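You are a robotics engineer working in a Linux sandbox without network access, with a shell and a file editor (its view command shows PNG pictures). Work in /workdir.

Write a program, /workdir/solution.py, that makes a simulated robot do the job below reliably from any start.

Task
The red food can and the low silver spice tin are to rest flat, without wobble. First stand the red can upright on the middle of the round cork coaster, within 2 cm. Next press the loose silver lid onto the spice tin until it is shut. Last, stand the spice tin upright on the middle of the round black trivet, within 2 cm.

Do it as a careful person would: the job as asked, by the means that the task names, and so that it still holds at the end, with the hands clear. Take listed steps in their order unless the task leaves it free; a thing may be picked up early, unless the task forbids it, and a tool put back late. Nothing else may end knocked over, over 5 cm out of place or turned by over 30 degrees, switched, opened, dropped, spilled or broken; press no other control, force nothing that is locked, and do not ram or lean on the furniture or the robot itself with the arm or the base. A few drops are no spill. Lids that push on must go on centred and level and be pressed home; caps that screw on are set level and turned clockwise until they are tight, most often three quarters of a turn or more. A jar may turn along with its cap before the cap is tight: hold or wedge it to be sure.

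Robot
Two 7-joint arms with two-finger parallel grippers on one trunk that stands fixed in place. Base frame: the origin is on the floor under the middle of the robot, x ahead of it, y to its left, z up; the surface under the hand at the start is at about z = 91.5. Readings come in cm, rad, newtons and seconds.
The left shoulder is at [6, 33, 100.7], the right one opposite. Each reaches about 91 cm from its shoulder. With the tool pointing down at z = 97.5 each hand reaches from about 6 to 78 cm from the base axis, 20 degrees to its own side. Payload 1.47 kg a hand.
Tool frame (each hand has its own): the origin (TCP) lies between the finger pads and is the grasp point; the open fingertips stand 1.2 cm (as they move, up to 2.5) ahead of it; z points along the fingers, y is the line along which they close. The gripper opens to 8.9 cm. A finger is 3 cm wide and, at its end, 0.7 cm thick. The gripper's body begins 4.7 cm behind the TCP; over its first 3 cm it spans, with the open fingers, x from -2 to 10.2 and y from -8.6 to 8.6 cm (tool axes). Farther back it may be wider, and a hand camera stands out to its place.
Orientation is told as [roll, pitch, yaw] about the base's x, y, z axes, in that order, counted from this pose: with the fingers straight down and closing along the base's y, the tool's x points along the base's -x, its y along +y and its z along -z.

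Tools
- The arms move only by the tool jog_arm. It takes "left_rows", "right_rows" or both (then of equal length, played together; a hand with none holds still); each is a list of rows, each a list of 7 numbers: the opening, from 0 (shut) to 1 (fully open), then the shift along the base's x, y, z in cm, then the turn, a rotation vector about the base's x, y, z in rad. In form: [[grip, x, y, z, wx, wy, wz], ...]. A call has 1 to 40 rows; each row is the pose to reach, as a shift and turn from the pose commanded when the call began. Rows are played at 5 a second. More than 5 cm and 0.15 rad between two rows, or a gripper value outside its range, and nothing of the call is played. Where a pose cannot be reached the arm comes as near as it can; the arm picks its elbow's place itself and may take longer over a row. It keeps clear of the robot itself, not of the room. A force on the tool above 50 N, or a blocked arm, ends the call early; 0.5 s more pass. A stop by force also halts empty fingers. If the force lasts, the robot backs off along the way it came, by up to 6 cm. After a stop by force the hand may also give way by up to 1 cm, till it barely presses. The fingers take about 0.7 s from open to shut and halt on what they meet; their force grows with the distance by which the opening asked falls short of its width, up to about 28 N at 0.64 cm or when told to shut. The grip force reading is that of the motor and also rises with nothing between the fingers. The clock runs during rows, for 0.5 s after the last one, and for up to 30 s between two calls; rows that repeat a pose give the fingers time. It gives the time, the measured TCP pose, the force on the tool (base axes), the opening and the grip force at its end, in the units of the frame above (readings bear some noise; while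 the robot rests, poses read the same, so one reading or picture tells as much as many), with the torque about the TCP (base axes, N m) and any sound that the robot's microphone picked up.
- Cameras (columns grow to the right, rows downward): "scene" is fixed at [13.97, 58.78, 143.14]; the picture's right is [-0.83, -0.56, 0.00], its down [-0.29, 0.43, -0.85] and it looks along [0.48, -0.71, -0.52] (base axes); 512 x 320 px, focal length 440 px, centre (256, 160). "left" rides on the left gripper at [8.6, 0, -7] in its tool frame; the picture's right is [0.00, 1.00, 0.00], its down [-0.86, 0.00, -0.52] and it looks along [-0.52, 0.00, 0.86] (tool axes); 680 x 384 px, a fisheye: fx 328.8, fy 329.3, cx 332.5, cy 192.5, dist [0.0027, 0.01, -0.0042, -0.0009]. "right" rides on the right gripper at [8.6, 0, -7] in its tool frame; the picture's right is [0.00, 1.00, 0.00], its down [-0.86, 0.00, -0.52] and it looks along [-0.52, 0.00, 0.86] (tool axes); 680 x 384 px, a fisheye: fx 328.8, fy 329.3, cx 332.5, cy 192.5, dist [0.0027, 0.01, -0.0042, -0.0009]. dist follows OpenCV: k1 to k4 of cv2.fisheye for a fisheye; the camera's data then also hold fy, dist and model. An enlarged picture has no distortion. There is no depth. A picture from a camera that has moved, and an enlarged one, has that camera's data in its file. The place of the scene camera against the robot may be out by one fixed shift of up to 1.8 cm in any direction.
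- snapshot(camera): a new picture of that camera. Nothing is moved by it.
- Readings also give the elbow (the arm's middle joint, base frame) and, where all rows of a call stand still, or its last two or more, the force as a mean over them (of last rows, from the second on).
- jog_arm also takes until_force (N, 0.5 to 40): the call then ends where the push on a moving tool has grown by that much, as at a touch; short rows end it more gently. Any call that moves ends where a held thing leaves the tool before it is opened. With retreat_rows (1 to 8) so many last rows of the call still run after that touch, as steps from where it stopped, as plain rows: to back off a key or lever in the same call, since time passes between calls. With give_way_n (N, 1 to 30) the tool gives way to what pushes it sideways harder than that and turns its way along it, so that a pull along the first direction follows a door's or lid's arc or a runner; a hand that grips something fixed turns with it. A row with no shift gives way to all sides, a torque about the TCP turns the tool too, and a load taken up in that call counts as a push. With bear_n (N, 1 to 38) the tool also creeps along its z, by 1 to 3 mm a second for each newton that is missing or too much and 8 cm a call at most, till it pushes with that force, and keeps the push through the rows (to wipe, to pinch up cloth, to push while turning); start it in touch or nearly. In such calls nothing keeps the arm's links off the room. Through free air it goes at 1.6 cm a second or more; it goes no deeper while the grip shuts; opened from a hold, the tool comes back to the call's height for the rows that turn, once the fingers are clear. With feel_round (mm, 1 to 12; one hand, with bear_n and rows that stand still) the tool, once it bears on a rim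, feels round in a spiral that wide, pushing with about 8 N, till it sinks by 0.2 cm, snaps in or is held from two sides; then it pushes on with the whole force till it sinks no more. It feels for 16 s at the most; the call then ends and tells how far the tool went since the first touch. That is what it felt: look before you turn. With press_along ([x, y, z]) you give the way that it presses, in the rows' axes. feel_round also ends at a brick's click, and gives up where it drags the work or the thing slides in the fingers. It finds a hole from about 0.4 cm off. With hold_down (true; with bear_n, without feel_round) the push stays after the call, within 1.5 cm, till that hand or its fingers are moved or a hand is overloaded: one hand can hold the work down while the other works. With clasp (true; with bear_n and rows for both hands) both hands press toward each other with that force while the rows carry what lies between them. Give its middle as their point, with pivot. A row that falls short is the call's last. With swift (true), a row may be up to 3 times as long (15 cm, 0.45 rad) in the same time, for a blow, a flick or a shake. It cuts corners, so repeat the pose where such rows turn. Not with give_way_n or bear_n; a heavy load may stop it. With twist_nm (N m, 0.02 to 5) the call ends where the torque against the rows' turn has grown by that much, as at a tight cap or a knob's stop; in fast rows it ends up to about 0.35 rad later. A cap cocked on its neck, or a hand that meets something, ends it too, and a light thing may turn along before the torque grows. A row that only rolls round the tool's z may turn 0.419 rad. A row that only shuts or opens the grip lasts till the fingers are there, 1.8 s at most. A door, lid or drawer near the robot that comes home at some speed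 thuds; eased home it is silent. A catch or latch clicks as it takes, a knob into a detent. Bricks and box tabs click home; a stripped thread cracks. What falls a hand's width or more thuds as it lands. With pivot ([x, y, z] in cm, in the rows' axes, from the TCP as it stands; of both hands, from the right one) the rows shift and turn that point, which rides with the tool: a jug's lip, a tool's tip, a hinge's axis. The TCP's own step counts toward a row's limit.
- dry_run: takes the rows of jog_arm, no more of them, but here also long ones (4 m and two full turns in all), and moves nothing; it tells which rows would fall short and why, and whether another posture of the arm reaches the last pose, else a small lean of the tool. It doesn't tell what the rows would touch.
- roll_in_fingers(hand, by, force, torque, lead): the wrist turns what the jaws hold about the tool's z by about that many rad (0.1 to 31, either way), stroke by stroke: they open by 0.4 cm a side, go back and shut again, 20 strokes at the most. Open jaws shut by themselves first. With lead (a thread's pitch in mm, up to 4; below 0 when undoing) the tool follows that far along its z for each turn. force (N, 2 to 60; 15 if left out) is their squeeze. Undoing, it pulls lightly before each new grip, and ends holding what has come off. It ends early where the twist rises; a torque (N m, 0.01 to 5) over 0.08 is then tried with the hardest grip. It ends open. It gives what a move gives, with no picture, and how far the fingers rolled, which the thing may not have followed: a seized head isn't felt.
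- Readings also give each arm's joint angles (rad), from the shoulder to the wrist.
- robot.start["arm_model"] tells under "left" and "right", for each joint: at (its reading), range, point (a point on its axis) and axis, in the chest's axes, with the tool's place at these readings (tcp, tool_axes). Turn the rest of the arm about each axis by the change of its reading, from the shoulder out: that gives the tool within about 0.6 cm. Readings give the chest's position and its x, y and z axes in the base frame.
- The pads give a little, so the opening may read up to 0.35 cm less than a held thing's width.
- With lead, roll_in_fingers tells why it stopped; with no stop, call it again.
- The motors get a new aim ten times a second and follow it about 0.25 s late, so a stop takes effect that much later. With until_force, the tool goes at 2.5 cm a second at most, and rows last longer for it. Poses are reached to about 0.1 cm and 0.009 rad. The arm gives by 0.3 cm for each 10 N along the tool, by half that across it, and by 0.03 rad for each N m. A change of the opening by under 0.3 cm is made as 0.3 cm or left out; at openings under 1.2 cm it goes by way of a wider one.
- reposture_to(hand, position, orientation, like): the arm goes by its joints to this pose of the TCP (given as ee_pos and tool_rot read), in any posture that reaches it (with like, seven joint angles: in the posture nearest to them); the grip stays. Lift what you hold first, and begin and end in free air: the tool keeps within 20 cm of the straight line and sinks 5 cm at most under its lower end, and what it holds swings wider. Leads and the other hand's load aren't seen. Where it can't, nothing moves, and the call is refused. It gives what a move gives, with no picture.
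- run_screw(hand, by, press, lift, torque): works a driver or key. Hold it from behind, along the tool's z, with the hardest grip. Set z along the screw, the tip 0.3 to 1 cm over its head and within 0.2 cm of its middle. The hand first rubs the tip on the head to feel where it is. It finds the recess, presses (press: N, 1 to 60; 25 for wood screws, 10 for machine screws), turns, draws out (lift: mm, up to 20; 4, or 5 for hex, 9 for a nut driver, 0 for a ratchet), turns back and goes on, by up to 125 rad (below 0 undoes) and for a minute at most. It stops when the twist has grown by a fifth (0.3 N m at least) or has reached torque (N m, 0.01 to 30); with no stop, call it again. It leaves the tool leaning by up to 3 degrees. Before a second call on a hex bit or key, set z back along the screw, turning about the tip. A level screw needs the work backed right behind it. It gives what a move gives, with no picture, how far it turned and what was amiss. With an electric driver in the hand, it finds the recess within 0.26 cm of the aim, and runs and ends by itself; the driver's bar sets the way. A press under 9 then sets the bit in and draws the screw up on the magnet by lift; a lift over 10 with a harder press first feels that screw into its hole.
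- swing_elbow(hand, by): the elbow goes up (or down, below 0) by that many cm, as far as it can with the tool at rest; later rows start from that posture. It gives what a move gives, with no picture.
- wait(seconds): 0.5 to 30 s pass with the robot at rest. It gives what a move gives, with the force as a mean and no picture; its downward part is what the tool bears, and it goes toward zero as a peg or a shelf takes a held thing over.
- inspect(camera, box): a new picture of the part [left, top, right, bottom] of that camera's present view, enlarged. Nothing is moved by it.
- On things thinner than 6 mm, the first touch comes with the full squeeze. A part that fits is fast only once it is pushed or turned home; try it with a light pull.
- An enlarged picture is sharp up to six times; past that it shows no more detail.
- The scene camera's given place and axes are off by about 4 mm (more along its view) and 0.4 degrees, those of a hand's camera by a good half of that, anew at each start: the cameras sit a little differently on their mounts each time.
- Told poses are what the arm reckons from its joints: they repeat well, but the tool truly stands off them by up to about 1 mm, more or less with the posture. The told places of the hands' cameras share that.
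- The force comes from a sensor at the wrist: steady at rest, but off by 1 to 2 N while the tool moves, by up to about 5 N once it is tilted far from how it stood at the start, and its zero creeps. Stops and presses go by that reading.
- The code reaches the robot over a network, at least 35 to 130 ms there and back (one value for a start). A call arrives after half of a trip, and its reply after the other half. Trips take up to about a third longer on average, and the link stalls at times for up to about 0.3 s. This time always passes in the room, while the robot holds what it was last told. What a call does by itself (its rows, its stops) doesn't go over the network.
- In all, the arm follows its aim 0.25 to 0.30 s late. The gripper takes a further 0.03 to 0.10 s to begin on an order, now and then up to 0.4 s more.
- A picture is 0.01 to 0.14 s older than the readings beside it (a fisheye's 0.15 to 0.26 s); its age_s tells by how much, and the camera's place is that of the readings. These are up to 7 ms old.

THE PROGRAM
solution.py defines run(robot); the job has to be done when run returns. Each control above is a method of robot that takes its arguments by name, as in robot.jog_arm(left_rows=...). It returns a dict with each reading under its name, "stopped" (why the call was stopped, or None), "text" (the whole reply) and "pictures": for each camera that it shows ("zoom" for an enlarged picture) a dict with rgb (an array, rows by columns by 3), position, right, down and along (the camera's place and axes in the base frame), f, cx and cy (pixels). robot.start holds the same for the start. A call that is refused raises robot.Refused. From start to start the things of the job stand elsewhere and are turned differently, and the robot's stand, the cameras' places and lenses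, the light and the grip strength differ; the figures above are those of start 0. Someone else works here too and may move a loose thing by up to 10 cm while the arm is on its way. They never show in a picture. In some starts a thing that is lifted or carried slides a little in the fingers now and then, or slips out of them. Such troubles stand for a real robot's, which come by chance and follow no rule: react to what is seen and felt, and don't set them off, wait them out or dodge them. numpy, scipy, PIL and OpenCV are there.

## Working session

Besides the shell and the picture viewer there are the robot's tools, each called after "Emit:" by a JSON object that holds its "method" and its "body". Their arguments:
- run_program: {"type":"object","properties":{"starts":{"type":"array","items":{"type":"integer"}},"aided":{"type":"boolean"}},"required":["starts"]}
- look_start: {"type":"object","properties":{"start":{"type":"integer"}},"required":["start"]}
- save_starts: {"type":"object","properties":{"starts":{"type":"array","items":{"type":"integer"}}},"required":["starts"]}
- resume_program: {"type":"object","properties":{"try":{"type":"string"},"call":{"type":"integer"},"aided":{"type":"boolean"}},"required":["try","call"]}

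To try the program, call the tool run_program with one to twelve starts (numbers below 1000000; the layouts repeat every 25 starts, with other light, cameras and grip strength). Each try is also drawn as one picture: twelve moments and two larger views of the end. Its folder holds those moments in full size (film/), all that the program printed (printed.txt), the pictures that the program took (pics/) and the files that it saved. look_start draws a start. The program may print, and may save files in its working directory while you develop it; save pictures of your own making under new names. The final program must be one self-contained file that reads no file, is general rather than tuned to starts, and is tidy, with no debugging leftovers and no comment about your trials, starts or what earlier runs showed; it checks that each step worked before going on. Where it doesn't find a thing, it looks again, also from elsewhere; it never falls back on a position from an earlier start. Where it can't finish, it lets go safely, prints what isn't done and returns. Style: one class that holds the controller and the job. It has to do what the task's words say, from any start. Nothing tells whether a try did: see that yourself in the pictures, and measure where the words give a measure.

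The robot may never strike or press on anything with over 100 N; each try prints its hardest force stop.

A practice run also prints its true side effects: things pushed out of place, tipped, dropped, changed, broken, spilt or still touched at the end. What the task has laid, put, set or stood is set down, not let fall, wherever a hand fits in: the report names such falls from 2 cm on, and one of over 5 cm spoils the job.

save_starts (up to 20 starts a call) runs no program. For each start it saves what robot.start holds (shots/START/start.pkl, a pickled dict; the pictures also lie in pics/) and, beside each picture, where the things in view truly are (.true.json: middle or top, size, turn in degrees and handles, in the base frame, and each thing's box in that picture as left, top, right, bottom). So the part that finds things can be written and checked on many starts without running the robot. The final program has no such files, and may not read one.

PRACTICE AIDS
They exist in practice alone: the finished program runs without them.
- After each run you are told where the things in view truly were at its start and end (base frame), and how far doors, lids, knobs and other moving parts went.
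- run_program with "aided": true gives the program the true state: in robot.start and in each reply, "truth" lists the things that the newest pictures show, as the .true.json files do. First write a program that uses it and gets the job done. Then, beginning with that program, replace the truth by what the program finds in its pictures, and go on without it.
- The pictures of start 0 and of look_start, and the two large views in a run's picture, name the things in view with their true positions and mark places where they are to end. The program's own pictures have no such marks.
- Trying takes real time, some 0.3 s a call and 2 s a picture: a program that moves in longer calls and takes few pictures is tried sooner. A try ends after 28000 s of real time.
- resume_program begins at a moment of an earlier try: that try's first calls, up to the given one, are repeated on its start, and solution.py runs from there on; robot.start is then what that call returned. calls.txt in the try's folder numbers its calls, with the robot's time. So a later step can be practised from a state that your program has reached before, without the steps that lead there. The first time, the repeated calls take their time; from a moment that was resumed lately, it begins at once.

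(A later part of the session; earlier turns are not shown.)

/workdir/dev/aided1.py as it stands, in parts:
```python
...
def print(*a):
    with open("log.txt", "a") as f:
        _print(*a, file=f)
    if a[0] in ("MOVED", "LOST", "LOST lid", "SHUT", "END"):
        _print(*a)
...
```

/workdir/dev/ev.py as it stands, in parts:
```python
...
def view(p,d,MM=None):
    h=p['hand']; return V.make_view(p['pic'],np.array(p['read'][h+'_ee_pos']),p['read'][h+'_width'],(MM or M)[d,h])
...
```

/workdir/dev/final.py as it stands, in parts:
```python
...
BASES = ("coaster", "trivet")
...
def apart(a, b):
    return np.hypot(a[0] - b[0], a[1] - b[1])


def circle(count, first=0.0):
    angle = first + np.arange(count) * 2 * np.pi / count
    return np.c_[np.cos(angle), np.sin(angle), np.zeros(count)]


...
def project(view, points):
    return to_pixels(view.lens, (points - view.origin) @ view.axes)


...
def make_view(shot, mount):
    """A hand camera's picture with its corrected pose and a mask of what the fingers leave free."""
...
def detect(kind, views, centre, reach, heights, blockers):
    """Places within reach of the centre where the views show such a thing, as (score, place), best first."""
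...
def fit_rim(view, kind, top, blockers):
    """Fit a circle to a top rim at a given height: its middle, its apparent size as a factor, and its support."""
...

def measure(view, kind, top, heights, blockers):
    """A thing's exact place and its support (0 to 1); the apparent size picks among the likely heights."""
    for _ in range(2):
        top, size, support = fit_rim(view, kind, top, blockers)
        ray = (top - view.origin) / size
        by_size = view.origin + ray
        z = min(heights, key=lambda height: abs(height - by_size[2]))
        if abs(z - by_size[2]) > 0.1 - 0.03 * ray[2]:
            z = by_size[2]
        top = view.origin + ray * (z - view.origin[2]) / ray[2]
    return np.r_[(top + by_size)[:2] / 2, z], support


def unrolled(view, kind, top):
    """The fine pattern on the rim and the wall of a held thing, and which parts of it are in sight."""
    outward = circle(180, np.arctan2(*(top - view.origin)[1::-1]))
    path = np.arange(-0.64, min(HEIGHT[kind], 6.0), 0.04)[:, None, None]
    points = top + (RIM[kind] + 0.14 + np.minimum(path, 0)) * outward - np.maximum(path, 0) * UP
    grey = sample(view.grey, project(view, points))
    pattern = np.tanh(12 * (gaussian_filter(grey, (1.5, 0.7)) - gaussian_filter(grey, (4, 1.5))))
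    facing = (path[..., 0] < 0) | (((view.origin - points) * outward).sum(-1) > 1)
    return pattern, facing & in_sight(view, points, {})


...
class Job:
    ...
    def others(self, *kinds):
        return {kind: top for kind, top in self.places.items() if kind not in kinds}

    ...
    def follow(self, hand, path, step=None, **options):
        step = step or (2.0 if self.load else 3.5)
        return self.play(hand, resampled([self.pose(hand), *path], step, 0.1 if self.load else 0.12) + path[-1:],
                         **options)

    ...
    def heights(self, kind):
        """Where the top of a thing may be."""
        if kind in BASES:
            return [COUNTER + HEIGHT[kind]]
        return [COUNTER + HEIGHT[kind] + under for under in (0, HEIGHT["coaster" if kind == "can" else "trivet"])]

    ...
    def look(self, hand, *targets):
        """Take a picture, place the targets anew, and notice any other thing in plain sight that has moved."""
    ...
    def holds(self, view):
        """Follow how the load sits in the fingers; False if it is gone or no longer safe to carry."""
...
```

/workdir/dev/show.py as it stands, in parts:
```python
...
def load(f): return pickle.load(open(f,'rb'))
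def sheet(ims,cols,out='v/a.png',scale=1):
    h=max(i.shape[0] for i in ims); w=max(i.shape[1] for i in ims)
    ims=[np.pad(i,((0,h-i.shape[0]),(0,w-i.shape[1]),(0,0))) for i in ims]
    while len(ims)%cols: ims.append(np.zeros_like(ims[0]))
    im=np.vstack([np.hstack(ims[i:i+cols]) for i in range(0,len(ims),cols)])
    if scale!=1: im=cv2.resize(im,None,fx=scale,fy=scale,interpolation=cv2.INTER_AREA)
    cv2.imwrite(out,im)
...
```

```bash
cd /workdir && cat dev/final.py | sed -n 481,960p
```

```text
                gaps = apart(obstacles.T, spot) - obstacles[:, 3] - RADIUS[kind]
                if (hull @ [x, y, 1]).max() > -2 or gaps.min() < 1.5 or apart(spot, self.places[kind]) < 3:
                    continue
                cost = 0.05 * apart(spot, self.places[kind])
                cost += max(0, 4 - (gaps - 0.25 * (obstacles[:, 2] - COUNTER)).min()) ** 2
                for partner, weight in zip(partners, (1.0, 0.05)):
                    nearest = max(reach(hand, self.places[partner], 6) for hand in HANDS)
                    able = [hand for hand in HANDS if reach(hand, self.places[partner], 6) >= min(1.5, nearest)]
                    cost += weight * max(0, 4 - max(reach(hand, spot, 10) for hand in able)) ** 2
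                options.append((cost, spot))
        tried = []
        for _, spot in sorted(options, key=lambda option: option[0]):
            if len(tried) < 25 and all(apart(spot, other) > 3 for other in tried):
                tried.append(spot)
                plan = self.plan(kind, spot)
                if plan:
                    return plan
        return None

    # Moving

    def note(self, reply):
        self.now = reply
        self.snapped |= "snap" in str(reply.get("heard"))
        return not reply["stopped"]

    def play(self, hand, poses, **options):
        """Run through the poses; False if the arm was stopped."""
        poses = list(poses)
        while poses:
            start = self.pose(hand)
            axes = Rotation.from_euler("xyz", self.now[hand + "_tool_rot"]).as_matrix() @ np.diag([-1, 1, -1])
            rows = []
            while poses and len(rows) < 40 and (not rows or abs(poses[0][3] - start[3]) < 2.9):
                pose = poses.pop(0)
                turn = Rotation.from_matrix(tool_axes(pose) @ axes.T).as_rotvec()
                rows.append([self.grip[hand], *(pose - start)[:3].tolist(), *turn.tolist()])
            if not self.note(self.robot.jog_arm(**{hand + "_rows": rows}, **options)):
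                return False
        return True

    def follow(self, hand, path, step=None, **options):
        step = step or (2.0 if self.load else 3.5)
        return self.play(hand, resampled([self.pose(hand), *path], step, 0.1 if self.load else 0.12) + path[-1:],
                         **options)

    def move(self, hand, goal, step=1.5, **options):
        return self.follow(hand, [goal], step, **options)

    def travel(self, hand, goal):
        return self.follow(hand, self.route(hand, goal))

    def stay(self, hand, rows, **options):
        return self.note(self.robot.jog_arm(**{hand + "_rows": [[self.grip[hand], 0, 0, 0, 0, 0, 0]] * rows}, **options))

    def set_grip(self, hand, opening):
        self.grip[hand] = opening
        self.stay(hand, 1)

    def park(self, hand):
        goal = self.around_shoulder(hand, *PARKED)
        if np.linalg.norm(self.pose(hand) - goal) > 1:
            self.travel(hand, goal)

    def make_room(self, hand):
        self.park(HANDS[hand == "left"])

    def hover_pose(self, hand, pose):
        tops = [top[2] for top in self.places.values() if apart(top, pose) < 6]
        return self.pulled_in(hand, backed(pose, max(HOVER, max(tops, default=0) + 7)))

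    def withdraw(self, hand):
        """Draw the empty hand back along its fingers, then up to where it sees the place."""
        here = self.pose(hand)
        hover = self.hover_pose(hand, here)
        self.follow(hand, [self.pulled_in(hand, backed(here, min(here[2] + 5, hover[2]))), hover], 1.5)

    # Looking

    def shoot(self, hand, reply=None):
        if reply is None:
            self.note(self.robot.wait(seconds=0.5))
            reply = self.robot.snapshot(camera=hand)
        return SimpleNamespace(hand=hand, picture=reply["pictures"][hand], tcp=self.pose(hand)[:3],
                               width=self.now[hand + "_width"])

    def heights(self, kind):
        """Where the top of a thing may be."""
        if kind in BASES:
            return [COUNTER + HEIGHT[kind]]
        return [COUNTER + HEIGHT[kind] + under for under in (0, HEIGHT["coaster" if kind == "can" else "trivet"])]

    def survey(self):
        """Look over the counter from several sides and find all the things afresh; False if one is missing."""
        shots = [] if self.mount else [self.shoot(hand, self.robot.start) for hand in HANDS]
        for lookouts in LOOKOUTS:
            for hand in HANDS:
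                self.make_room(hand)
                for lookout in lookouts:
                    self.travel(hand, self.around_shoulder(hand, *lookout))
                    shots.append(self.shoot(hand))
                if hand not in self.mount:
                    self.mount[hand] = calibrate([shot.picture for shot in shots if shot.hand == hand])
            views = [make_view(shot, self.mount[shot.hand]) for shot in shots]
            found = self.find_all(views)
            if min(score for score, _ in found.values()) > 0.3:
                break
        self.places = {kind: top for kind, (score, top) in found.items() if score > 0.15}
        self.shut &= "lid" not in self.places
        self.seen = set()
        if len(self.places) < len(found):
            return False
        self.dishes = []
        middle = np.mean([top for kind, top in self.places.items() if kind not in BASES], 0)
        for score, top in detect("dish", views, middle, 32, [COUNTER + HEIGHT["dish"]], self.places):
            obstacles = self.obstacles()
            if score > 0.22 and (apart(obstacles.T, top) > obstacles[:, 3] + RADIUS["dish"] - 1).all():
                self.dishes.append(top)
        return True

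    def find_all(self, views):
        """The best (score, place) for each thing; the tin counts as one thing with its lid or as two."""
        found = {}

        def best(kind):
            blockers = {name: top for name, (score, top) in found.items() if score > 0.25}
            options = [(score * 0.6 ** sum(name == kind and apart(top, where) < 2.5 for name, where in self.doubts), top)
                       for score, top in detect(kind, views, (45, 5), 68, self.heights(kind), blockers)]
            return max(options, key=lambda option: option[0], default=(0.0, None))

        found["can"] = best("can")
        lidded = best("lidded tin")
        for kind in ("tin", "lid"):
            found[kind] = best(kind)
        if lidded[0] > max(0.25, (found["tin"][0] + found["lid"][0]) / 2):
            found = {"can": found["can"], "lidded tin": lidded}
        for kind in BASES:
            found[kind] = best(kind)
        return found

    def locate(self, view, kind, near, blockers):
        """The thing's place if the view shows it beyond doubt within 12 cm of `near`, else None."""
        heights = sorted({round(near[2], 1), COUNTER + HEIGHT[kind]})
        for score, top in detect(kind, [view], near, 12, heights, blockers)[:5]:
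            if kind in BASES:
                return top if score > 0.33 else None
            if score > 0.18:
                top, support = measure(view, kind, top, self.heights(kind), blockers)
                if support > 0.58:
                    return top
        return None

    def look(self, hand, *targets):
        """Take a picture, place the targets anew, and notice any other thing in plain sight that has moved."""
        view = make_view(self.shoot(hand), self.mount[hand])
        carried = self.load.kind if self.load else None
        if carried:
            self.places[carried] = self.load_top()
        self.seen = set()
        for kind in sorted(self.others(carried), key=lambda name: (name in BASES, name not in targets)):
            was, blockers = self.places[kind], self.others(kind)
            plain = apart(was, view.origin) < 28 and in_sight(view, was + RIM[kind] * circle(36), blockers).mean() > 0.7
            top = self.locate(view, kind, was, blockers) if plain or kind in targets else None
            if top is not None:
                self.seen.add(kind)
                if kind in targets or apart(top, was) > 1.5:
                    self.places[kind] = top
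        return view

    def peer(self, hand, kind):
        """Look for a thing from a few steps to each side of here."""
        here = self.pose(hand)
        carried = self.load.kind if self.load else None
        for step in 8 * circle(4, here[3] + np.pi)[[0, 2, 1, 3]]:
            goal = self.pulled_in(hand, shifted(here, step))
            if self.clearance(hand, goal, self.obstacles(kind, carried), carried) > 1:
                if not self.follow(hand, self.route(hand, goal, (kind,))):
                    return False
                self.look(hand, kind)
                if kind in self.seen:
                    return True
        return False

    def visit(self, hand, pose, kind, *also):
        """Hover over a pose and look at the thing there; True if it is where it was thought to be."""
        was = self.places[kind]
        self.make_room(hand)
        self.travel(hand, self.hover_pose(hand, pose))
        self.look(hand, kind, *also)
        if kind not in self.seen and not self.peer(hand, kind):
            self.doubts.append((kind, self.places.pop(kind)))
            self.setbacks += 1
            return False
        return apart(was, self.places[kind]) < 1.5 and apart(self.pose(hand), self.hover_pose(hand, pose)) < 3

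    # Handling

    def load_top(self):
        pose = self.pose(self.load.hand)
        return pose[:3] + tool_axes(pose) @ self.load.offset

    def pick(self, plan):
        """Take the plan's thing in the hand."""
        hand, kind = plan.hand, plan.kind
        if not self.visit(hand, plan.start, kind):
            return False
        if self.reach_for(hand, kind, *plan.start[3:]):
            self.set_grip(hand, 0.0)
            if abs(self.now[hand + "_width"] - 2 * RADIUS[kind]) < 0.55:
                pose, top = self.pose(hand), self.places[kind]
                offset = (top - pose[:3]) @ tool_axes(pose) * [1, 0, 1]
                self.load = SimpleNamespace(hand=hand, kind=kind, offset=offset, offsets=[offset], rest=top)
                self.load.reference = unrolled(self.look(hand), kind, self.load_top())
                return True
            self.set_grip(hand, 1.0)
        self.setbacks += 1
        self.withdraw(hand)
        return False

    def reach_for(self, hand, kind, yaw, lean):
        """Measure a thing from just above it and lower the open fingers around it."""
        was = self.places[kind]
        if not self.move(hand, backed(grasp_pose(kind, was, yaw, lean), was[2] + 3)):
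            return False
        view = make_view(self.shoot(hand), self.mount[hand])
        top, support = measure(view, kind, was, [was[2]], self.others(kind))
        if support < 0.45 or np.linalg.norm(top - was) > 0.8:
            return False
        self.places[kind] = top
        goal = grasp_pose(kind, top, yaw, lean)
        return self.move(hand, backed(goal, top[2] + 2.3)) and self.move(hand, goal, 0.5, until_force=4)

    def holds(self, view):
        """Follow how the load sits in the fingers; False if it is gone or no longer safe to carry."""
        load = self.load
        if self.now[load.hand + "_width"] < 6:
            return False
        pose, top = self.pose(load.hand), self.load_top()
        if load.kind == "lid":
            measured, support = measure(view, "lid", top, [top[2]], {})
            if support > 0.4:
                if np.linalg.norm(measured - top) > 0.35:
                    return False
                load.offsets.append((measured - pose[:3]) @ tool_axes(pose))
                load.offset = np.mean(load.offsets, 0)
            return True
        depth, match = sinking(view, load.kind, top, load.reference)
        if match < 0.12:
            return False
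        if abs(depth) > 0.6:
            top = top - depth * UP
            load.offset = (top - pose[:3]) @ tool_axes(pose)
        load.reference = unrolled(view, load.kind, top)
        return top[2] > pose[2] + 0.3

    def would_rest(self, kind, point):
        """Whether a thing set down here would stand flat, on bare counter or well on a base."""
        return all(apart(point, top) > RADIUS[name] + RADIUS[kind] or name in BASES and apart(point, top) < RADIUS[name] - 2
                   for name, top in self.others(kind).items())

    def next_leg(self, goal, base):
        """The way to the next look at the load: straight up, or some way on but never half over the base."""
        load = self.load
        here = self.pose(load.hand)
        if goal[2] > here[2] + 0.5:
            return [np.r_[here[:2], min(goal[2], here[2] + 2.5), here[3:]]]
        path = self.route(load.hand, goal, (base,))
        stops = [i for i, pose in enumerate(path) if 4 < apart(pose, here) < 15 and apart(pose, goal) > 4
                 and pose[2] < goal[2] + 1 and self.would_rest(load.kind, pose)
                 and (base is None or apart(pose, self.places[base]) > RADIUS[base] + RADIUS[load.kind] + 1)]
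        return path[:stops[-1] + 1] if stops else path

    def bring(self, plan):
        """Carry the load low, leg by leg, till it hangs over the plan's spot or base; False if it stopped short."""
        load, hand, base = self.load, plan.hand, plan.base
        gap, aside = (1.0, ASIDE) if base == "tin" else (2.0, 0.0)
        lowest = load.rest[2] + 1.5
        for _ in range(16):
            if base and apart(plan.spot, self.places[base]) > 1.5:
                top = self.top_on(load.kind, self.places[base], base)
                stance = self.stance(hand, load.kind, top, plan.end[4], base)
                if stance is None:
                    return False
                plan.end = stance[1]
            plan.spot = self.places[base] if base else plan.spot
            top = np.r_[plan.spot[:2], max(plan.spot[2] + gap + HEIGHT[load.kind], lowest)]
            goal = np.r_[top - tool_axes(plan.end) @ (load.offset + [aside, 0, 0]), plan.end[3:]]
            leg = self.next_leg(goal, base)
            arrived = np.linalg.norm(leg[-1] - goal) < 0.3
            if not self.follow(hand, leg) or not self.holds(self.look(hand, *[base] * arrived)):
                return False
            if self.would_rest(load.kind, self.load_top()):
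                load.rest = self.load_top()
            if arrived and base and base not in self.seen:
                if not self.peer(hand, base):
                    return False
            elif arrived and (base is None or apart(plan.spot, self.places[base]) < 1.0):
                plan.spot = self.places[base] if base else plan.spot
                return True
        return False

    def centre_load(self, point, lift=0.0):
        """Move the load level, to over this point."""
        hand = self.load.hand
        return self.move(hand, shifted(self.pose(hand), np.r_[(point - self.load_top())[:2], lift]))

    def set_down(self):
        """Lower the load till it touches and let go; if it would not stand flat here, where it last would."""
        load = self.load
        hand, kind = load.hand, load.kind
        if self.now[hand + "_width"] > 6 and not self.would_rest(kind, self.load_top()):
            self.centre_load(self.load_top(), 1.0)
            goal = shifted(self.pose(hand), np.r_[(load.rest - self.load_top())[:2], 0])
            self.follow(hand, self.route(hand, goal))
        floor = max([top[2] for name, top in self.others(kind).items()
                     if apart(top, self.load_top()) < RADIUS[name]], default=COUNTER)
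        for force in (3, 5):
            fall = self.load_top()[2] - HEIGHT[kind] - floor
            if self.now[hand + "_width"] > 6 and fall > (0.4 if force > 3 else -1):
                self.move(hand, shifted(self.pose(hand), -(fall + 1.0) * UP), 0.3, until_force=force)
        self.let_go(floor + HEIGHT[kind])

    def let_go(self, height):
        """Open the hand, draw it back and look where the load, with its top at about this height, has come to rest."""
        hand, kind = self.load.hand, self.load.kind
        self.places[kind] = np.r_[self.load_top()[:2], height]
        self.load = None
        if self.now[hand + "_width"] < 6:
            self.move(hand, self.pulled_in(hand, shifted(self.pose(hand), 3 * UP)))
        self.set_grip(hand, 1.0)
        self.withdraw(hand)
        if kind == "lid" and apart(self.places["lid"], self.places["tin"]) < 2:
            self.places["lidded tin"] = self.places.pop("tin") + (HEIGHT["lidded tin"] - HEIGHT["tin"]) * UP
            del self.places["lid"]
            kind = "lidded tin"
        self.look(hand, kind, *(base for base in BASES if apart(self.places[base], self.places[kind]) < 4))

    def carry(self, plan):
        if plan is None:
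            self.places.clear()
            self.setbacks += 1
        elif self.pick(plan):
            if self.bring(plan):
                self.centre_load(plan.spot)
            self.set_down()

    # The job

    def known(self, *kinds):
        """Whether these things are placed; if one has been lost, look for all of them again."""
        whole = {"can", *BASES, *(["lidded tin"] if "lidded tin" in self.places else ["tin", "lid"])}
        return (whole <= self.places.keys() or self.survey()) and all(kind in self.places for kind in kinds)

    def centred(self, kind, base):
        if not {kind, base} <= self.seen:
            return False
        top, under = self.places[kind], self.places[base]
        return apart(top, under) < 1.0 and abs(top[2] - HEIGHT[kind] - under[2]) < 0.9

    def stand(self, kind, base):
        """One go at standing a thing on the middle of a base; True once it is seen standing there."""
        if not self.known(kind, base):
            return False
        plan = self.plan(kind, self.places[base], base)
        if plan is None:
            self.carry(self.plan_to_free_spot(kind, [base]))
            return False
        on_it = [kind] * int(apart(self.places[kind], self.places[base]) < 4)
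        if not self.visit(plan.hand, plan.end, base, *on_it):
            return False
        if not self.centred(kind, base):
            self.carry(plan)
        return self.centred(kind, base)

    def put_lid_on(self):
        """One go at laying the lid into its seat on the tin, or at bringing the two within one hand's reach."""
        plan = self.plan("lid", self.places["tin"], "tin")
        if plan is None:
            if any(self.stance(hand, "lid", self.places["lid"], 0.0) for hand in HANDS):
                self.carry(self.plan_to_free_spot("tin", ["lid", "trivet"]))
            else:
                self.carry(self.plan_to_free_spot("lid", ["tin"]))
        elif self.visit(plan.hand, plan.end, "tin") and self.pick(plan):
            if self.bring(plan) and self.seat_lid(plan.hand):
                self.let_go(self.places["tin"][2] + SEATED - HEIGHT["tin"])
            else:
                self.set_down()

    def seat_lid(self, hand):
        """Centre the held lid over the tin and lower it; False, with the lid raised again, if it stays on the rim."""
        tin, camera_side = self.places["tin"], tool_axes(self.pose(hand))[:, 0]
        aim = tin + (RIM_BIAS + (0.0, 0.1, -0.1)[self.setbacks % 3]) * camera_side
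        seat = tin[2] + SEATED - HEIGHT["tin"]
        if not (self.centre_load(aim) and self.centre_load(aim, -0.5) and self.centre_load(aim)):
            return False
        for force in (2, 3):
            self.move(hand, shifted(self.pose(hand), (seat - 0.5 - self.load_top()[2]) * UP), 0.15, until_force=force)
            if self.load_top()[2] < seat + 0.25:
                return True
        self.setbacks += 1
        self.centre_load(self.load_top(), 1.5)
        return False

    def press_lid(self):
        """Press on the middle of the lid with the shut fingers, harder by steps, till it snaps home."""
        kind = "lidded tin"
        plan = self.plan(kind, self.places[kind] - HEIGHT[kind] * UP)
        if plan is None:
            self.places.clear()
            return
        hand = plan.hand
        if not self.visit(hand, plan.start, kind):
            return
        over = np.r_[self.places[kind] + 4 * UP, plan.start[3:]]
        self.set_grip(hand, 0.0)
        self.snapped = False
        if self.move(hand, over) and not self.move(hand, shifted(over, -2.6 * UP), 0.3, until_force=4):
            for force in (15, 26, 38, 38):
                self.stay(hand, 5, bear_n=force, press_along=[0, 0, -1])
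                if self.snapped:
                    self.stay(hand, 3, bear_n=force, press_along=[0, 0, -1])
                    break
        for _ in range(2):  # the aim lies below the tool after a press, so the first rise falls short
            self.move(hand, over)
        self.set_grip(hand, 1.0)
        self.withdraw(hand)
        self.look(hand, kind)
        self.shut = self.snapped
        if not self.shut and kind in self.seen:
            self.try_lid(plan)

    def try_lid(self, plan):
        """Lift a lid that gave no snap: if the tin comes along it is shut, else the lid is laid aside for a new go."""
        top = self.places.pop("lidded tin")
        self.setbacks += 1
        self.places.update(lid=top, tin=top - (HEIGHT["lidded tin"] - HEIGHT["tin"]) * UP)
        self.carry(self.plan_to_free_spot("lid", ["tin"]))
        self.places.clear()
        self.shut = self.known("lidded tin") and apart(self.places["lidded tin"], top) > 3

    def shut_tin(self):
        """One go at shutting the tin; True once it is shut."""
        if self.known() and "lid" in self.places:
            self.put_lid_on()
        if "lidded tin" in self.places and not self.shut:
            self.press_lid()
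        return self.shut

    def work(self):
        """Do the steps in their order, then look each over again; returns what is not done."""
        steps = (("the can is not on the middle of the coaster", lambda: self.stand("can", "coaster")),
                 ("the tin is not shut", self.shut_tin),
                 ("the tin is not on the middle of the trivet", lambda: self.shut and self.stand("lidded tin", "trivet")))
        for _ in range(2):
            for number, (_, step) in enumerate(steps):
                if not any(step() for _ in range(GOES)):
                    if number < 2 or self.shut:
                        return [text for text, _ in steps[number:]]
                    break
        return [] if self.centred("lidded tin", "trivet") else [text for text, _ in steps[1:]]

    def run(self):
        try:
            undone = self.work()
        except self.robot.Refused as refusal:
            undone = [f"the job was broken off ({refusal})"]
        if self.load:
            self.set_down()
        for hand in HANDS:
            self.park(hand)
        print("Not done: " + "; ".join(undone) + "." if undone else "Done.")


def run(robot):
    Job(robot).run()
```

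```bash
cd /workdir && cat dev/shim.py; cat dev/show.py; ls runs
```

```text
# ---- development logging ----
import pickle as _pk, time as _t
_depth = [0]
def _log(*a):
    with open("log.txt", "a") as f:
        print(*a, file=f)
def _fmt(x):
    if isinstance(x, np.ndarray): return str(np.round(x, 2).tolist()) if x.size < 8 else "arr"
    if isinstance(x, SimpleNamespace):
        return "view" if hasattr(x, "grey") else "{" + " ".join(f"{k}={_fmt(v)}" for k, v in vars(x).items() if k not in ("reference", "picture")) + "}"
    if isinstance(x, (tuple, list)): return "(" + ",".join(map(_fmt, x)) + ")" if len(x) < 7 else f"[{len(x)}]"
    if isinstance(x, dict): return "{" + " ".join(f"{k}:{_fmt(v)}" for k, v in x.items()) + "}"
    if isinstance(x, (float, np.floating)): return f"{x:.2f}"
    return str(x)
def _wrap(name, enter):
    f = getattr(Job, name)
    def g(self, *a, **k):
        if enter: _log(f"{self.now['time']:6.1f}", "  " * _depth[0] + ">", name, *map(_fmt, a))
        _depth[0] += 1
        try: r = f(self, *a, **k)
        finally: _depth[0] -= 1
        extra = ""
        if name in ("look", "survey"): extra = _fmt({n: self.places[n] for n in (self.seen if name == "look" else self.places) if n in self.places})
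        if name == "survey": extra += " dishes " + _fmt(self.dishes[:6]) + " mount " + _fmt(self.mount)
        if name == "holds": extra = _fmt(self.load.offset)
        _log(f"{self.now['time']:6.1f}", "  " * _depth[0] + "<", name, *([] if enter else map(_fmt, a)), "=", _fmt(r), extra)
        return r
    setattr(Job, name, g)
for _n in "survey peer visit pick bring set_down let_go stand put_lid_on seat_lid press_lid try_lid plan_to_free_spot".split(): _wrap(_n, True)
for _n in "look holds find_all plan reach_for".split(): _wrap(_n, False)
def _wrapf(name):
    f = globals()[name]
    def g(*a):
        r = f(*a); _log("      ", "  " * _depth[0] + ".", name, a[1], _fmt(a[2]), "=", _fmt(r)); return r
    globals()[name] = g
_wrapf("measure"); _wrapf("sinking")
_note = Job.note
def _note2(self, reply):
    if reply["stopped"] or reply.get("heard") or "short" in reply["text"]:
        _log(f"{reply['time']:6.1f}", "  " * _depth[0] + "!", str(reply["stopped"])[:110], reply.get("heard") or "", [l[:100] for l in reply["text"].split("\n") if "short" in l], [(reply[h + "_ee_pos"], reply[h + "_width"]) for h in HANDS if reply[h + "_ee_pos"][2] < 115])
    return _note(self, reply)
Job.note = _note2
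_shoot = Job.shoot
_count = [0]
def _shoot2(self, hand, reply=None):
    s = _shoot(self, hand, reply); _count[0] += 1
    _pk.dump(dict(shot=vars(s), mount=self.mount.get(hand), places=dict(self.places), time=self.now["time"], pose=self.pose(hand), load=self.load and (self.load.kind, self.load.offset)), open(f"s{_count[0]:03d}.pkl", "wb"))
    _log(f"{self.now['time']:6.1f}", "  " * _depth[0] + "#", _count[0], hand, _fmt(self.pose(hand)), s.width)
    return s
Job.shoot = _shoot2
import cv2,numpy as np,pickle,glob,sys
def load(f): return pickle.load(open(f,'rb'))
def sheet(ims,cols,out='v/a.png',scale=1):
    h=max(i.shape[0] for i in ims); w=max(i.shape[1] for i in ims)
    ims=[np.pad(i,((0,h-i.shape[0]),(0,w-i.shape[1]),(0,0))) for i in ims]
    while len(ims)%cols: ims.append(np.zeros_like(ims[0]))
    im=np.vstack([np.hstack(ims[i:i+cols]) for i in range(0,len(ims),cols)])
    if scale!=1: im=cv2.resize(im,None,fx=scale,fy=scale,interpolation=cv2.INTER_AREA)
    cv2.imwrite(out,im)
def lab(im,t):
    im=np.ascontiguousarray(im); cv2.putText(im,t,(4,14),0,0.5,(0,255,255),1); return im
if __name__=='__main__':
    fs=[f for p in sys.argv[3:] for f in sorted(glob.glob(p))]
    sheet([lab(load(f)['pic']['rgb'][:,:,::-1],f[5:]) for f in fs],int(sys.argv[1]),scale=float(sys.argv[2]))
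003_start8
004_start0
005_start12
006_start12
007_start13
008_start100
008_start101
008_start102
008_start103
008_start104
008_start105
008_start106
008_start107
008_start108
008_start109
008_start110
008_start111
009_start112
009_start114
009_start115
009_start116
009_start117
009_start118
009_start119
009_start120
009_start121
009_start122
009_start123
009_start124
```

Emit:
{"method": "run_program", "body": {"starts": [200,201]}}

```text
start 200: the program crashed; ended at 63 s after 36 calls; force stops 0; side effects: tomato can is still touched; picture: runs/010_start200/film.png
truly, at the start (base frame, cm): can of tomatoes middle [54.0, 17.7, 97.8], turned -90.0 degrees; cork coaster middle [53.0, 20.0, 91.9], turned -90.0 degrees; spice tin middle [65.0, 16.4, 93.8], turned 138.0 degrees; trivet middle [51.3, -42.9, 92.4], turned -160.0 degrees; spice tin lid middle [64.0, 3.0, 92.1], turned -90.0 degrees
truly, at the end (base frame, cm): can of tomatoes middle [54.0, 17.7, 100.2], turned -90.0 degrees; cork coaster middle [53.0, 20.0, 91.9], turned -90.0 degrees; spice tin middle [65.0, 16.4, 93.8], turned 138.0 degrees; trivet middle [51.3, -42.9, 92.4], turned -160.0 degrees; spice tin lid middle [64.0, 3.0, 92.1], turned -90.0 degrees; empty ramekin middle [77.1, 13.7, 94.1], turned -90.0 degrees; utensil drawer middle [59.3, 30.7, 78.4], slid to 0.0 (shut 0.0, open 36.0); honey ramekin middle [84.2, 24.5, 94.1], turned -90.0 degrees; honey dipper middle [87.2, 24.0, 96.2], turned -92.0 degrees; cornbread middle [78.7, 44.2, 94.1]; salt ramekin middle [89.8, 13.3, 94.1], turned -90.0 degrees; cast-iron skillet middle [77.7, 52.7, 94.4], turned 97.0 degrees; empty ramekin middle [91.8, 0.4, 94.1], turned -90.0 degrees
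truly, parts that move: linen drawer slides from 0 (shut) to 360 (open) mm: 0 at the start, 0 to 0 on the way, 0 at the end; utensil drawer slides from 0 (shut) to 360 (open) mm: 0 at the start, 0 to 0 on the way, 0 at the end; cookbook cover turns from 0 (shut) to 175 (open) degrees: 0 at the start, 0 to 0 on the way, 0 at the end
Traceback (most recent call last):
  File "solution.py", line 955, in run
    Job(robot).run()
    ~~~~~~~~~~~~~~^^
  File "solution.py", line 944, in run
    undone = self.work()
  File "solution.py", line 936, in work
    if not any(step() for _ in range(GOES)):
           ~~~^^^^^^^^^^^^^^^^^^^^^^^^^^^^^
  File "solution.py", line 936, in <genexpr>
    if not any(step() for _ in range(GOES)):
               ~~~~^^
  File "solution.py", line 931, in <lambda>
    steps = (("the can is not on the middle of the coaster", lambda: self.stand("can", "coaster")),
                                                                     ~~~~~~~~~~^^^^^^^^^^^^^^^^^^
  File "solution.py", line 977, in g
    try: r = f(self, *a, **k)
             ~^^^^^^^^^^^^^^^
  File "solution.py", line 852, in stand
    self.carry(plan)
    ~~~~~~~~~~^^^^^^
  File "solution.py", line 823, in carry
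    if self.bring(plan):
       ~~~~~~~~~~^^^^^^
  File "solution.py", line 977, in g
    try: r = f(self, *a, **k)
             ~^^^^^^^^^^^^^^^
  File "solution.py", line 770, in bring
    if not self.follow(hand, leg) or not self.holds(self.look(hand, *[base] * arrived)):
                                                                     ~~~~~~~^~~~~~~~~
TypeError: can't multiply sequence by non-int of type 'numpy.bool'

start 201: the program crashed; ended at 59 s after 35 calls; force stops 0; side effects: tomato can is still touched; picture: runs/010_start201/film.png
truly, at the start (base frame, cm): can of tomatoes middle [49.0, 17.7, 97.8], turned -90.0 degrees; cork coaster middle [48.0, 20.0, 91.9], turned -90.0 degrees; spice tin middle [56.7, -12.6, 93.8], turned 37.0 degrees; trivet middle [57.1, -38.0, 92.4], turned -15.0 degrees; spice tin lid middle [59.0, 3.0, 92.1], turned -90.0 degrees; empty ramekin middle [72.1, 13.7, 94.1], turned -90.0 degrees
truly, at the end (base frame, cm): can of tomatoes middle [49.0, 17.7, 100.2], turned -90.0 degrees; cork coaster middle [48.0, 20.0, 91.9], turned -90.0 degrees; spice tin middle [56.7, -12.6, 93.8], turned 37.0 degrees; trivet middle [57.1, -38.0, 92.4], turned -15.0 degrees; spice tin lid middle [59.0, 3.0, 92.1], turned -90.0 degrees; empty ramekin middle [72.1, 13.7, 94.1], turned -90.0 degrees; utensil drawer middle [54.3, 30.7, 78.4], slid to 0.0 (shut 0.0, open 36.0); honey ramekin middle [79.2, 24.4, 94.1], turned -90.0 degrees; honey dipper middle [82.2, 23.9, 96.2], turned -92.0 degrees; cornbread middle [73.7, 44.2, 94.1]; salt ramekin middle [84.8, 13.3, 94.1], turned -90.0 degrees; cast-iron skillet middle [72.7, 52.7, 94.4], turned 97.0 degrees; empty ramekin middle [86.8, 0.4, 94.1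], turned -90.0 degrees
truly, parts that move: linen drawer slides from 0 (shut) to 360 (open) mm: 0 at the start, 0 to 0 on the way, 0 at the end; utensil drawer slides from 0 (shut) to 360 (open) mm: 0 at the start, 0 to 0 on the way, 0 at the end
Traceback (most recent call last):
  File "solution.py", line 955, in run
    Job(robot).run()
    ~~~~~~~~~~~~~~^^
  File "solution.py", line 944, in run
    undone = self.work()
  File "solution.py", line 936, in work
    if not any(step() for _ in range(GOES)):
           ~~~^^^^^^^^^^^^^^^^^^^^^^^^^^^^^
  File "solution.py", line 936, in <genexpr>
    if not any(step() for _ in range(GOES)):
               ~~~~^^
  File "solution.py", line 931, in <lambda>
    steps = (("the can is not on the middle of the coaster", lambda: self.stand("can", "coaster")),
                                                                     ~~~~~~~~~~^^^^^^^^^^^^^^^^^^
  File "solution.py", line 977, in g
    try: r = f(self, *a, **k)
             ~^^^^^^^^^^^^^^^
  File "solution.py", line 852, in stand
    self.carry(plan)
    ~~~~~~~~~~^^^^^^
  File "solution.py", line 823, in carry
    if self.bring(plan):
       ~~~~~~~~~~^^^^^^
  File "solution.py", line 977, in g
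    try: r = f(self, *a, **k)
             ~^^^^^^^^^^^^^^^
  File "solution.py", line 770, in bring
    if not self.follow(hand, leg) or not self.holds(self.look(hand, *[base] * arrived)):
                                                                     ~~~~~~~^~~~~~~~~
TypeError: can't multiply sequence by non-int of type 'numpy.bool'
```

```bash
cd /workdir && python3 - <<'E'
s=open('dev/final.py').read()
s=s.replace("""            if not self.follow(hand, leg) or not self.holds(self.look(hand, *[base] * arrived)):
""","""            targets = [base] if arrived and base else []
            if not self.follow(hand, leg) or not self.holds(self.look(hand, *targets)):
""")
s=s.replace("""        on_it = [kind] * int(apart(self.places[kind], self.places[base]) < 4)
""","""        on_it = [kind] if apart(self.places[kind], self.places[base]) < 4 else []
""")
open('dev/final.py','w').write(s)
E
cat dev/final.py dev/shim.py > solution.py; cut -c1-260 runs/010_start200/log.txt; ls runs/010_start200
```

```text
   0.0 > stand can coaster
   0.0   > survey
   0.0     # 1 left [34.07, 61.57, 116.62, 6.29, 0.0] 8.88
   0.0     # 2 right [37.4, -11.55, 121.64, 0.0, 0.0] 8.88
  16.4     # 3 left [49.27, 12.09, 120.52, 2.7, 0.72] 8.88
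  20.4     # 4 left [49.0, 46.32, 120.45, 3.43, 0.72] 8.88
  23.9     # 5 left [34.2, 43.26, 119.58, 3.5, 0.0] 8.88
  28.3     # 6 right [49.21, -12.08, 120.53, -2.7, 0.72] 8.88
  32.4     # 7 right [49.0, -46.33, 120.52, -3.44, 0.72] 8.88
  35.8     # 8 right [34.21, -43.28, 119.5, -3.49, 0.0] 8.88
  35.8     < find_all [8] = {can:(0.51,[54.0, 17.75, 103.3]) tin:(0.53,[65.25, 16.5, 96.1]) lid:(0.45,[64.05, 3.05, 92.7]) coaster:(0.46,[53.0, 20.25, 92.3]) trivet:(0.51,[51.5, -43.25, 93.3])} 
  35.8   < survey = True {can:[54.0, 17.75, 103.3] tin:[65.25, 16.5, 96.1] lid:[64.05, 3.05, 92.7] coaster:[53.0, 20.25, 92.3] trivet:[51.5, -43.25, 93.3]} dishes ([77.75, 13.58, 96.7],[77.0, -19.42, 96.7]) mount {left:[0.07, -0.12, 0.16, 0.0, -0.0, -0.0] righ
  35.8   < plan can [53.0, 20.25, 92.3] coaster = {cost=0.00 hand=left start=[54.0, 17.75, 100.5, 2.83, 0.0] end=[53.0, 20.25, 100.5, 2.88, 0.0] kind=can spot=[53.0, 20.25, 92.3] base=coaster} 
  35.8   > visit left [53.0, 20.25, 100.5, 2.88, 0.0] coaster can
  49.1       # 9 left [53.0, 20.27, 110.23, 2.88, 0.0] 8.88
             . measure can [53.75, 17.75, 102.5] = ([53.84, 17.73, 102.5],0.86)
  49.1     < look left coaster can = view {can:[53.84, 17.73, 102.5] coaster:[53.25, 20.0, 92.3]}
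  49.1   < visit = True 
  49.1   > pick {cost=0.00 hand=left start=[54.0, 17.75, 100.5, 2.83, 0.0] end=[53.0, 20.25, 100.5, 2.88, 0.0] kind=can spot=[53.0, 20.25, 92.3] base=coaster}
  49.1     > visit left [54.0, 17.75, 100.5, 2.83, 0.0] can
  51.4         # 10 left [53.97, 17.77, 109.47, 2.83, 0.0] 8.88
               . measure can [53.34, 17.48, 102.5] = ([53.76, 17.9, 102.5],0.77)
  51.4       < look left can = view {can:[53.76, 17.9, 102.5]}
  51.4     < visit = True 
  54.0       # 11 left [53.8, 17.89, 105.51, 2.83, 0.0] 8.88
             . measure can [53.76, 17.9, 102.5] = ([53.7, 17.88, 102.5],0.81)
  58.2     < reach_for left can 2.83 0.00 = True 
  61.1       # 12 left [53.72, 17.84, 99.78, 2.83, 0.0] 7.49
  61.1     < look left = view {}
  61.1   < pick = True 
  61.1   > bring {cost=0.00 hand=left start=[54.0, 17.75, 100.5, 2.83, 0.0] end=[53.0, 20.25, 100.5, 2.88, 0.0] kind=can spot=[53.0, 20.25, 92.3] base=coaster}
calls.txt
film
film.png
log.txt
pics
printed.txt
s001.pkl
s002.pkl
s003.pkl
s004.pkl
s005.pkl
s006.pkl
s007.pkl
s008.pkl
s009.pkl
s010.pkl
s011.pkl
s012.pkl
solution.py
```

```bash
cd /workdir && cat > dev/dbg.py <<'E'
import sys,pickle,numpy as np,cv2
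sys.path.insert(0,'dev')
import final as F
from types import SimpleNamespace
from show import sheet,lab
np.set_printoptions(precision=2,suppress=True)
def ld(run,n):
    d=pickle.load(open(f'runs/{run}/s{n:03d}.pkl','rb'))
    d['view']=F.make_view(SimpleNamespace(**d['shot']),d['mount']) if d['mount'] is not None else None
    d['bgr']=np.ascontiguousarray(d['shot']['picture']['rgb'][:,:,::-1])
    return d
def ring(im,view,top,r,col=(0,255,0),k=1):
    for p in F.project(view,np.array(top)+r*F.circle(48)): cv2.circle(im,tuple(int(v) for v in np.rint((p+0.5)*k-0.5)),1,col,-1)
E
cat > dev/t9.py <<'E'
from dbg import *
ims=[]
for run,true in (('010_start200',[54.0,17.7,103.3]),('010_start201',[49.0,17.7,103.3])):
  for n in (9,10,11):
    d=ld(run,n); v=d['view']
    for z in (102.5,103.3):
        t=np.array(true); ray=t-v.origin; t=v.origin+ray*(z-v.origin[2])/ray[2]
        top,size,sup=F.fit_rim(v,'can',t,{})
        print(run,n,z,top,round(size,3),round(sup,2),v.origin+(top-v.origin)/size)
    im=cv2.resize(d['bgr'],None,fx=2,fy=2,interpolation=cv2.INTER_CUBIC); ring(im,v,true,3.74,k=2); ims.append(im[100:700,350:1000])
sheet(ims,3)
E
python3 dev/t9.py; grep -n "measure can" runs/010_start201/log.txt
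```

```text
010_start200 9 102.5 [ 53.95  17.73 102.5 ] 0.971 0.84 [ 53.72  17.72 102.06]
010_start200 9 103.3 [ 54.04  17.71 103.3 ] 1.0 0.9 [ 54.04  17.71 103.3 ]
010_start200 10 102.5 [ 53.89  17.86 102.5 ] 0.968 0.81 [ 53.62  17.94 102.04]
010_start200 10 103.3 [ 54.04  17.72 103.3 ] 0.996 0.87 [ 54.01  17.72 103.25]
010_start200 11 102.5 [ 53.75  17.86 102.5 ] 0.987 0.84 [ 53.65  17.89 102.37]
010_start200 11 103.3 [ 54.03  17.71 103.3 ] 0.996 0.8 [ 54.    17.72 103.27]
010_start201 9 102.5 [ 48.94  17.72 102.5 ] 0.968 0.81 [ 48.7   17.72 102.  ]
010_start201 9 103.3 [ 49.    17.68 103.3 ] 1.0 0.88 [ 49.    17.68 103.29]
010_start201 10 102.5 [ 48.89  17.82 102.5 ] 0.965 0.73 [ 48.58  17.94 101.96]
010_start201 10 103.3 [ 49.    17.68 103.3 ] 0.999 0.87 [ 48.99  17.68 103.29]
010_start201 11 102.5 [ 48.77  17.83 102.5 ] 0.983 0.8 [ 48.63  17.88 102.32]
010_start201 11 103.3 [ 49.01  17.66 103.3 ] 0.996 0.84 [ 48.98  17.67 103.26]
16:             . measure can [49.0, 17.75, 103.3] = ([49.0, 17.68, 103.3],0.88)
22:               . measure can [48.75, 17.68, 102.5] = ([48.74, 17.89, 102.5],0.74)
26:             . measure can [48.74, 17.89, 102.5] = ([48.7, 17.86, 102.5],0.81)
```

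View /workdir/v/a.png

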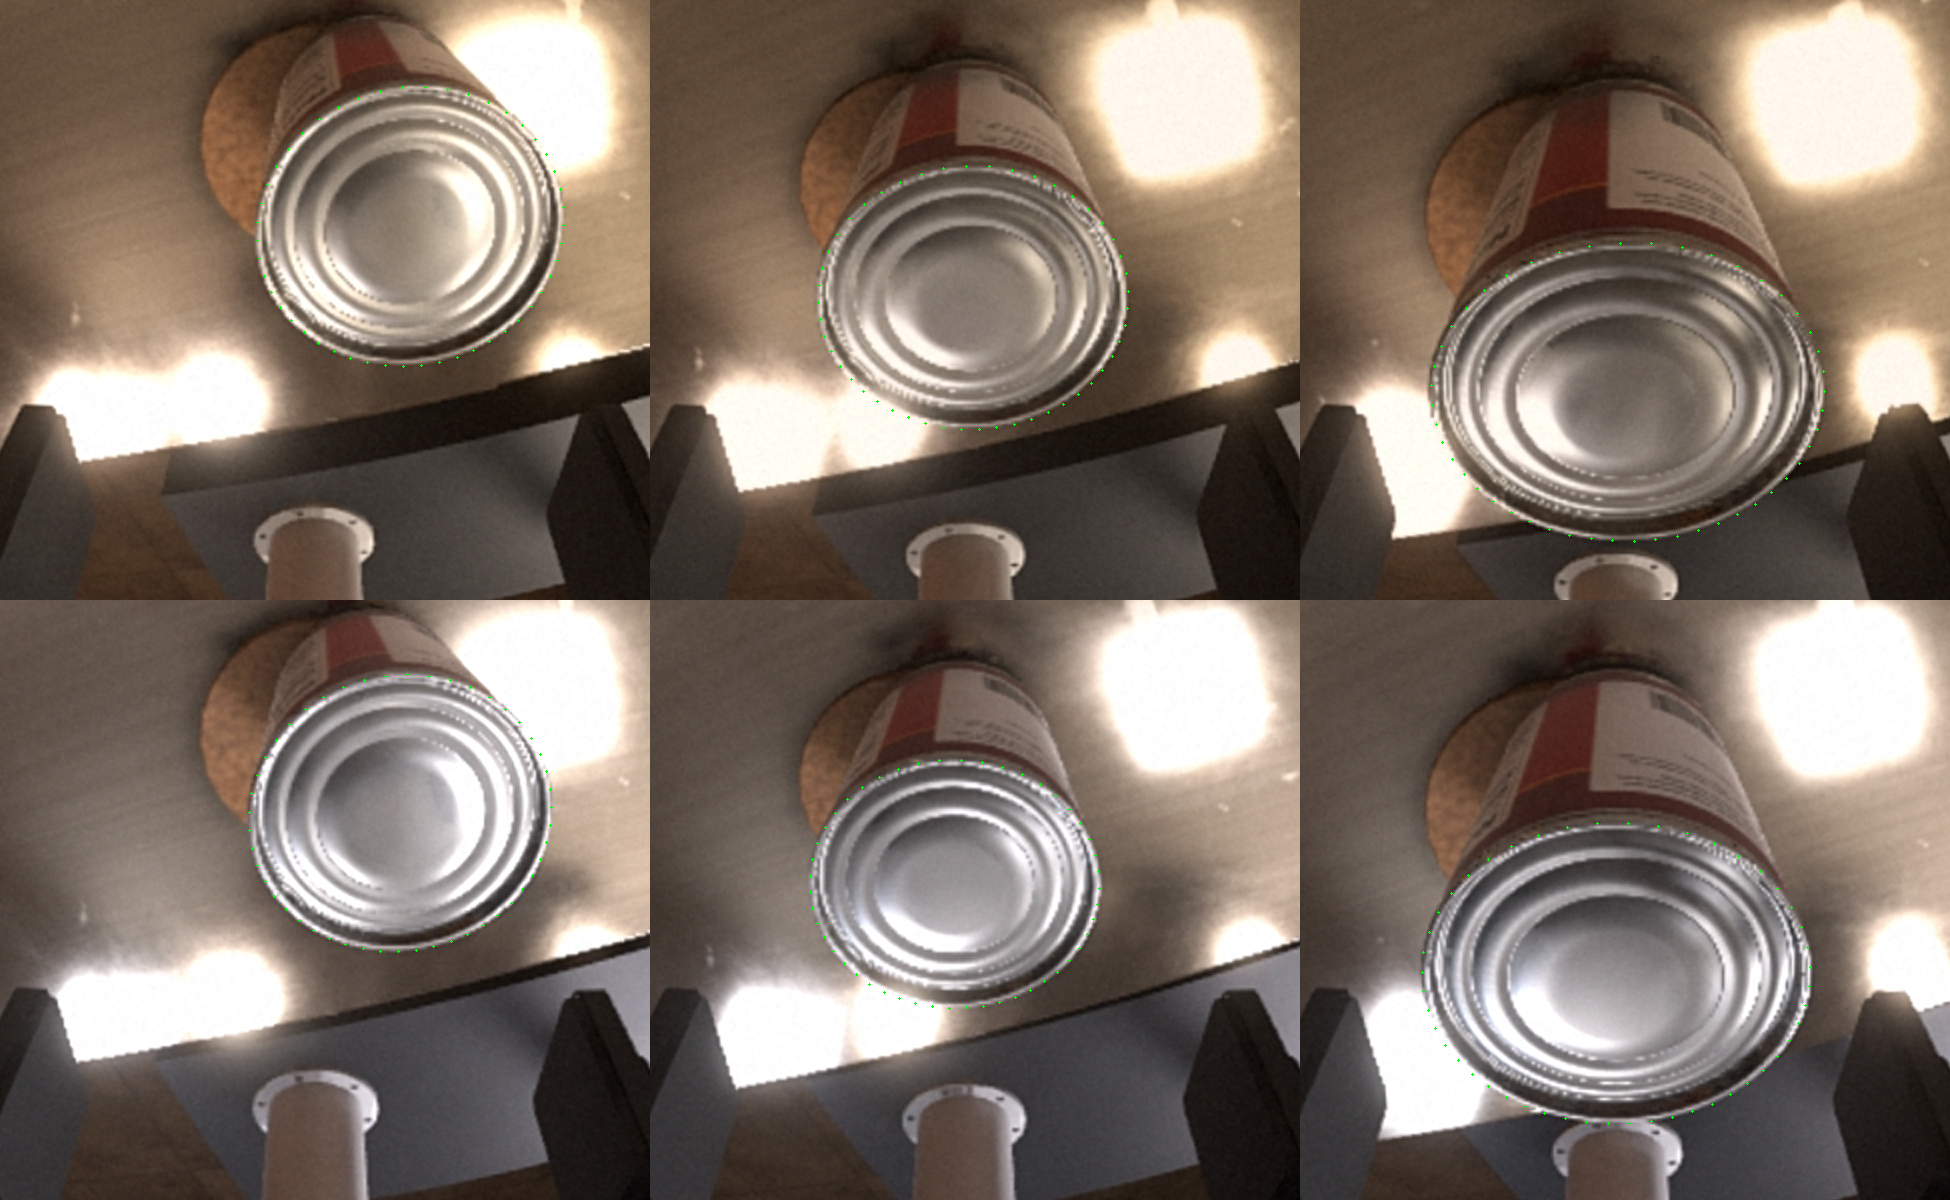

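```bash
cd /workdir && python3 - <<'E'
s=open('dev/final.py').read()
a=s.index("def measure("); b=s.index("def unrolled(")
s=s[:a]+'''def in_line(view, point, z):
    """The point at this height that the camera sees in the same direction."""
    ray = point - view.origin
    return view.origin + ray * (z - view.origin[2]) / ray[2]


def measure(view, kind, top, blockers):
    """A thing's exact place and its support (0 to 1); the height stays unless the apparent size belies it."""
    z = top[2]
    for _ in range(2):
        top, size, support = fit_rim(view, kind, top, blockers)
        by_size = view.origin + (top - view.origin) / size
        top = in_line(view, top, z) if abs(z - by_size[2]) < 0.1 + 0.03 * (view.origin[2] - z) else by_size
    return np.r_[(top + by_size)[:2] / 2, top[2]], support


'''+s[b:]
s=s.replace("""            if score > 0.18:
                top, support = measure(view, kind, top, self.heights(kind), blockers)
                if support > 0.58:
                    return top
""","""            for z in self.heights(kind)[::-1]:  # highest first: an inner ring of a top can pass for a lower rim
                place, support = measure(view, kind, in_line(view, top, z), blockers)
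                if support > 0.58:
                    return place
""")
s=s.replace("""        for score, top in detect(kind, [view], near, 12, heights, blockers)[:5]:
            if kind in BASES:
                return top if score > 0.33 else None
""","""        for score, top in detect(kind, [view], near, 12, heights, blockers)[:5]:
            if score < (0.33 if kind in BASES else 0.18):
                break
            if kind in BASES:
                return top
""")
s=s.replace("measure(view, kind, was, [was[2]], self.others(kind))","measure(view, kind, was, self.others(kind))")
s=s.replace('measure(view, "lid", top, [top[2]], {})','measure(view, "lid", top, {})')
open('dev/final.py','w').write(s)
E
grep -n "measure(" dev/final.py; cat dev/final.py dev/shim.py > solution.py
```

```text
307:def measure(view, kind, top, blockers):
633:                place, support = measure(view, kind, in_line(view, top, z), blockers)
711:        top, support = measure(view, kind, was, self.others(kind))
725:            measured, support = measure(view, "lid", top, {})
```

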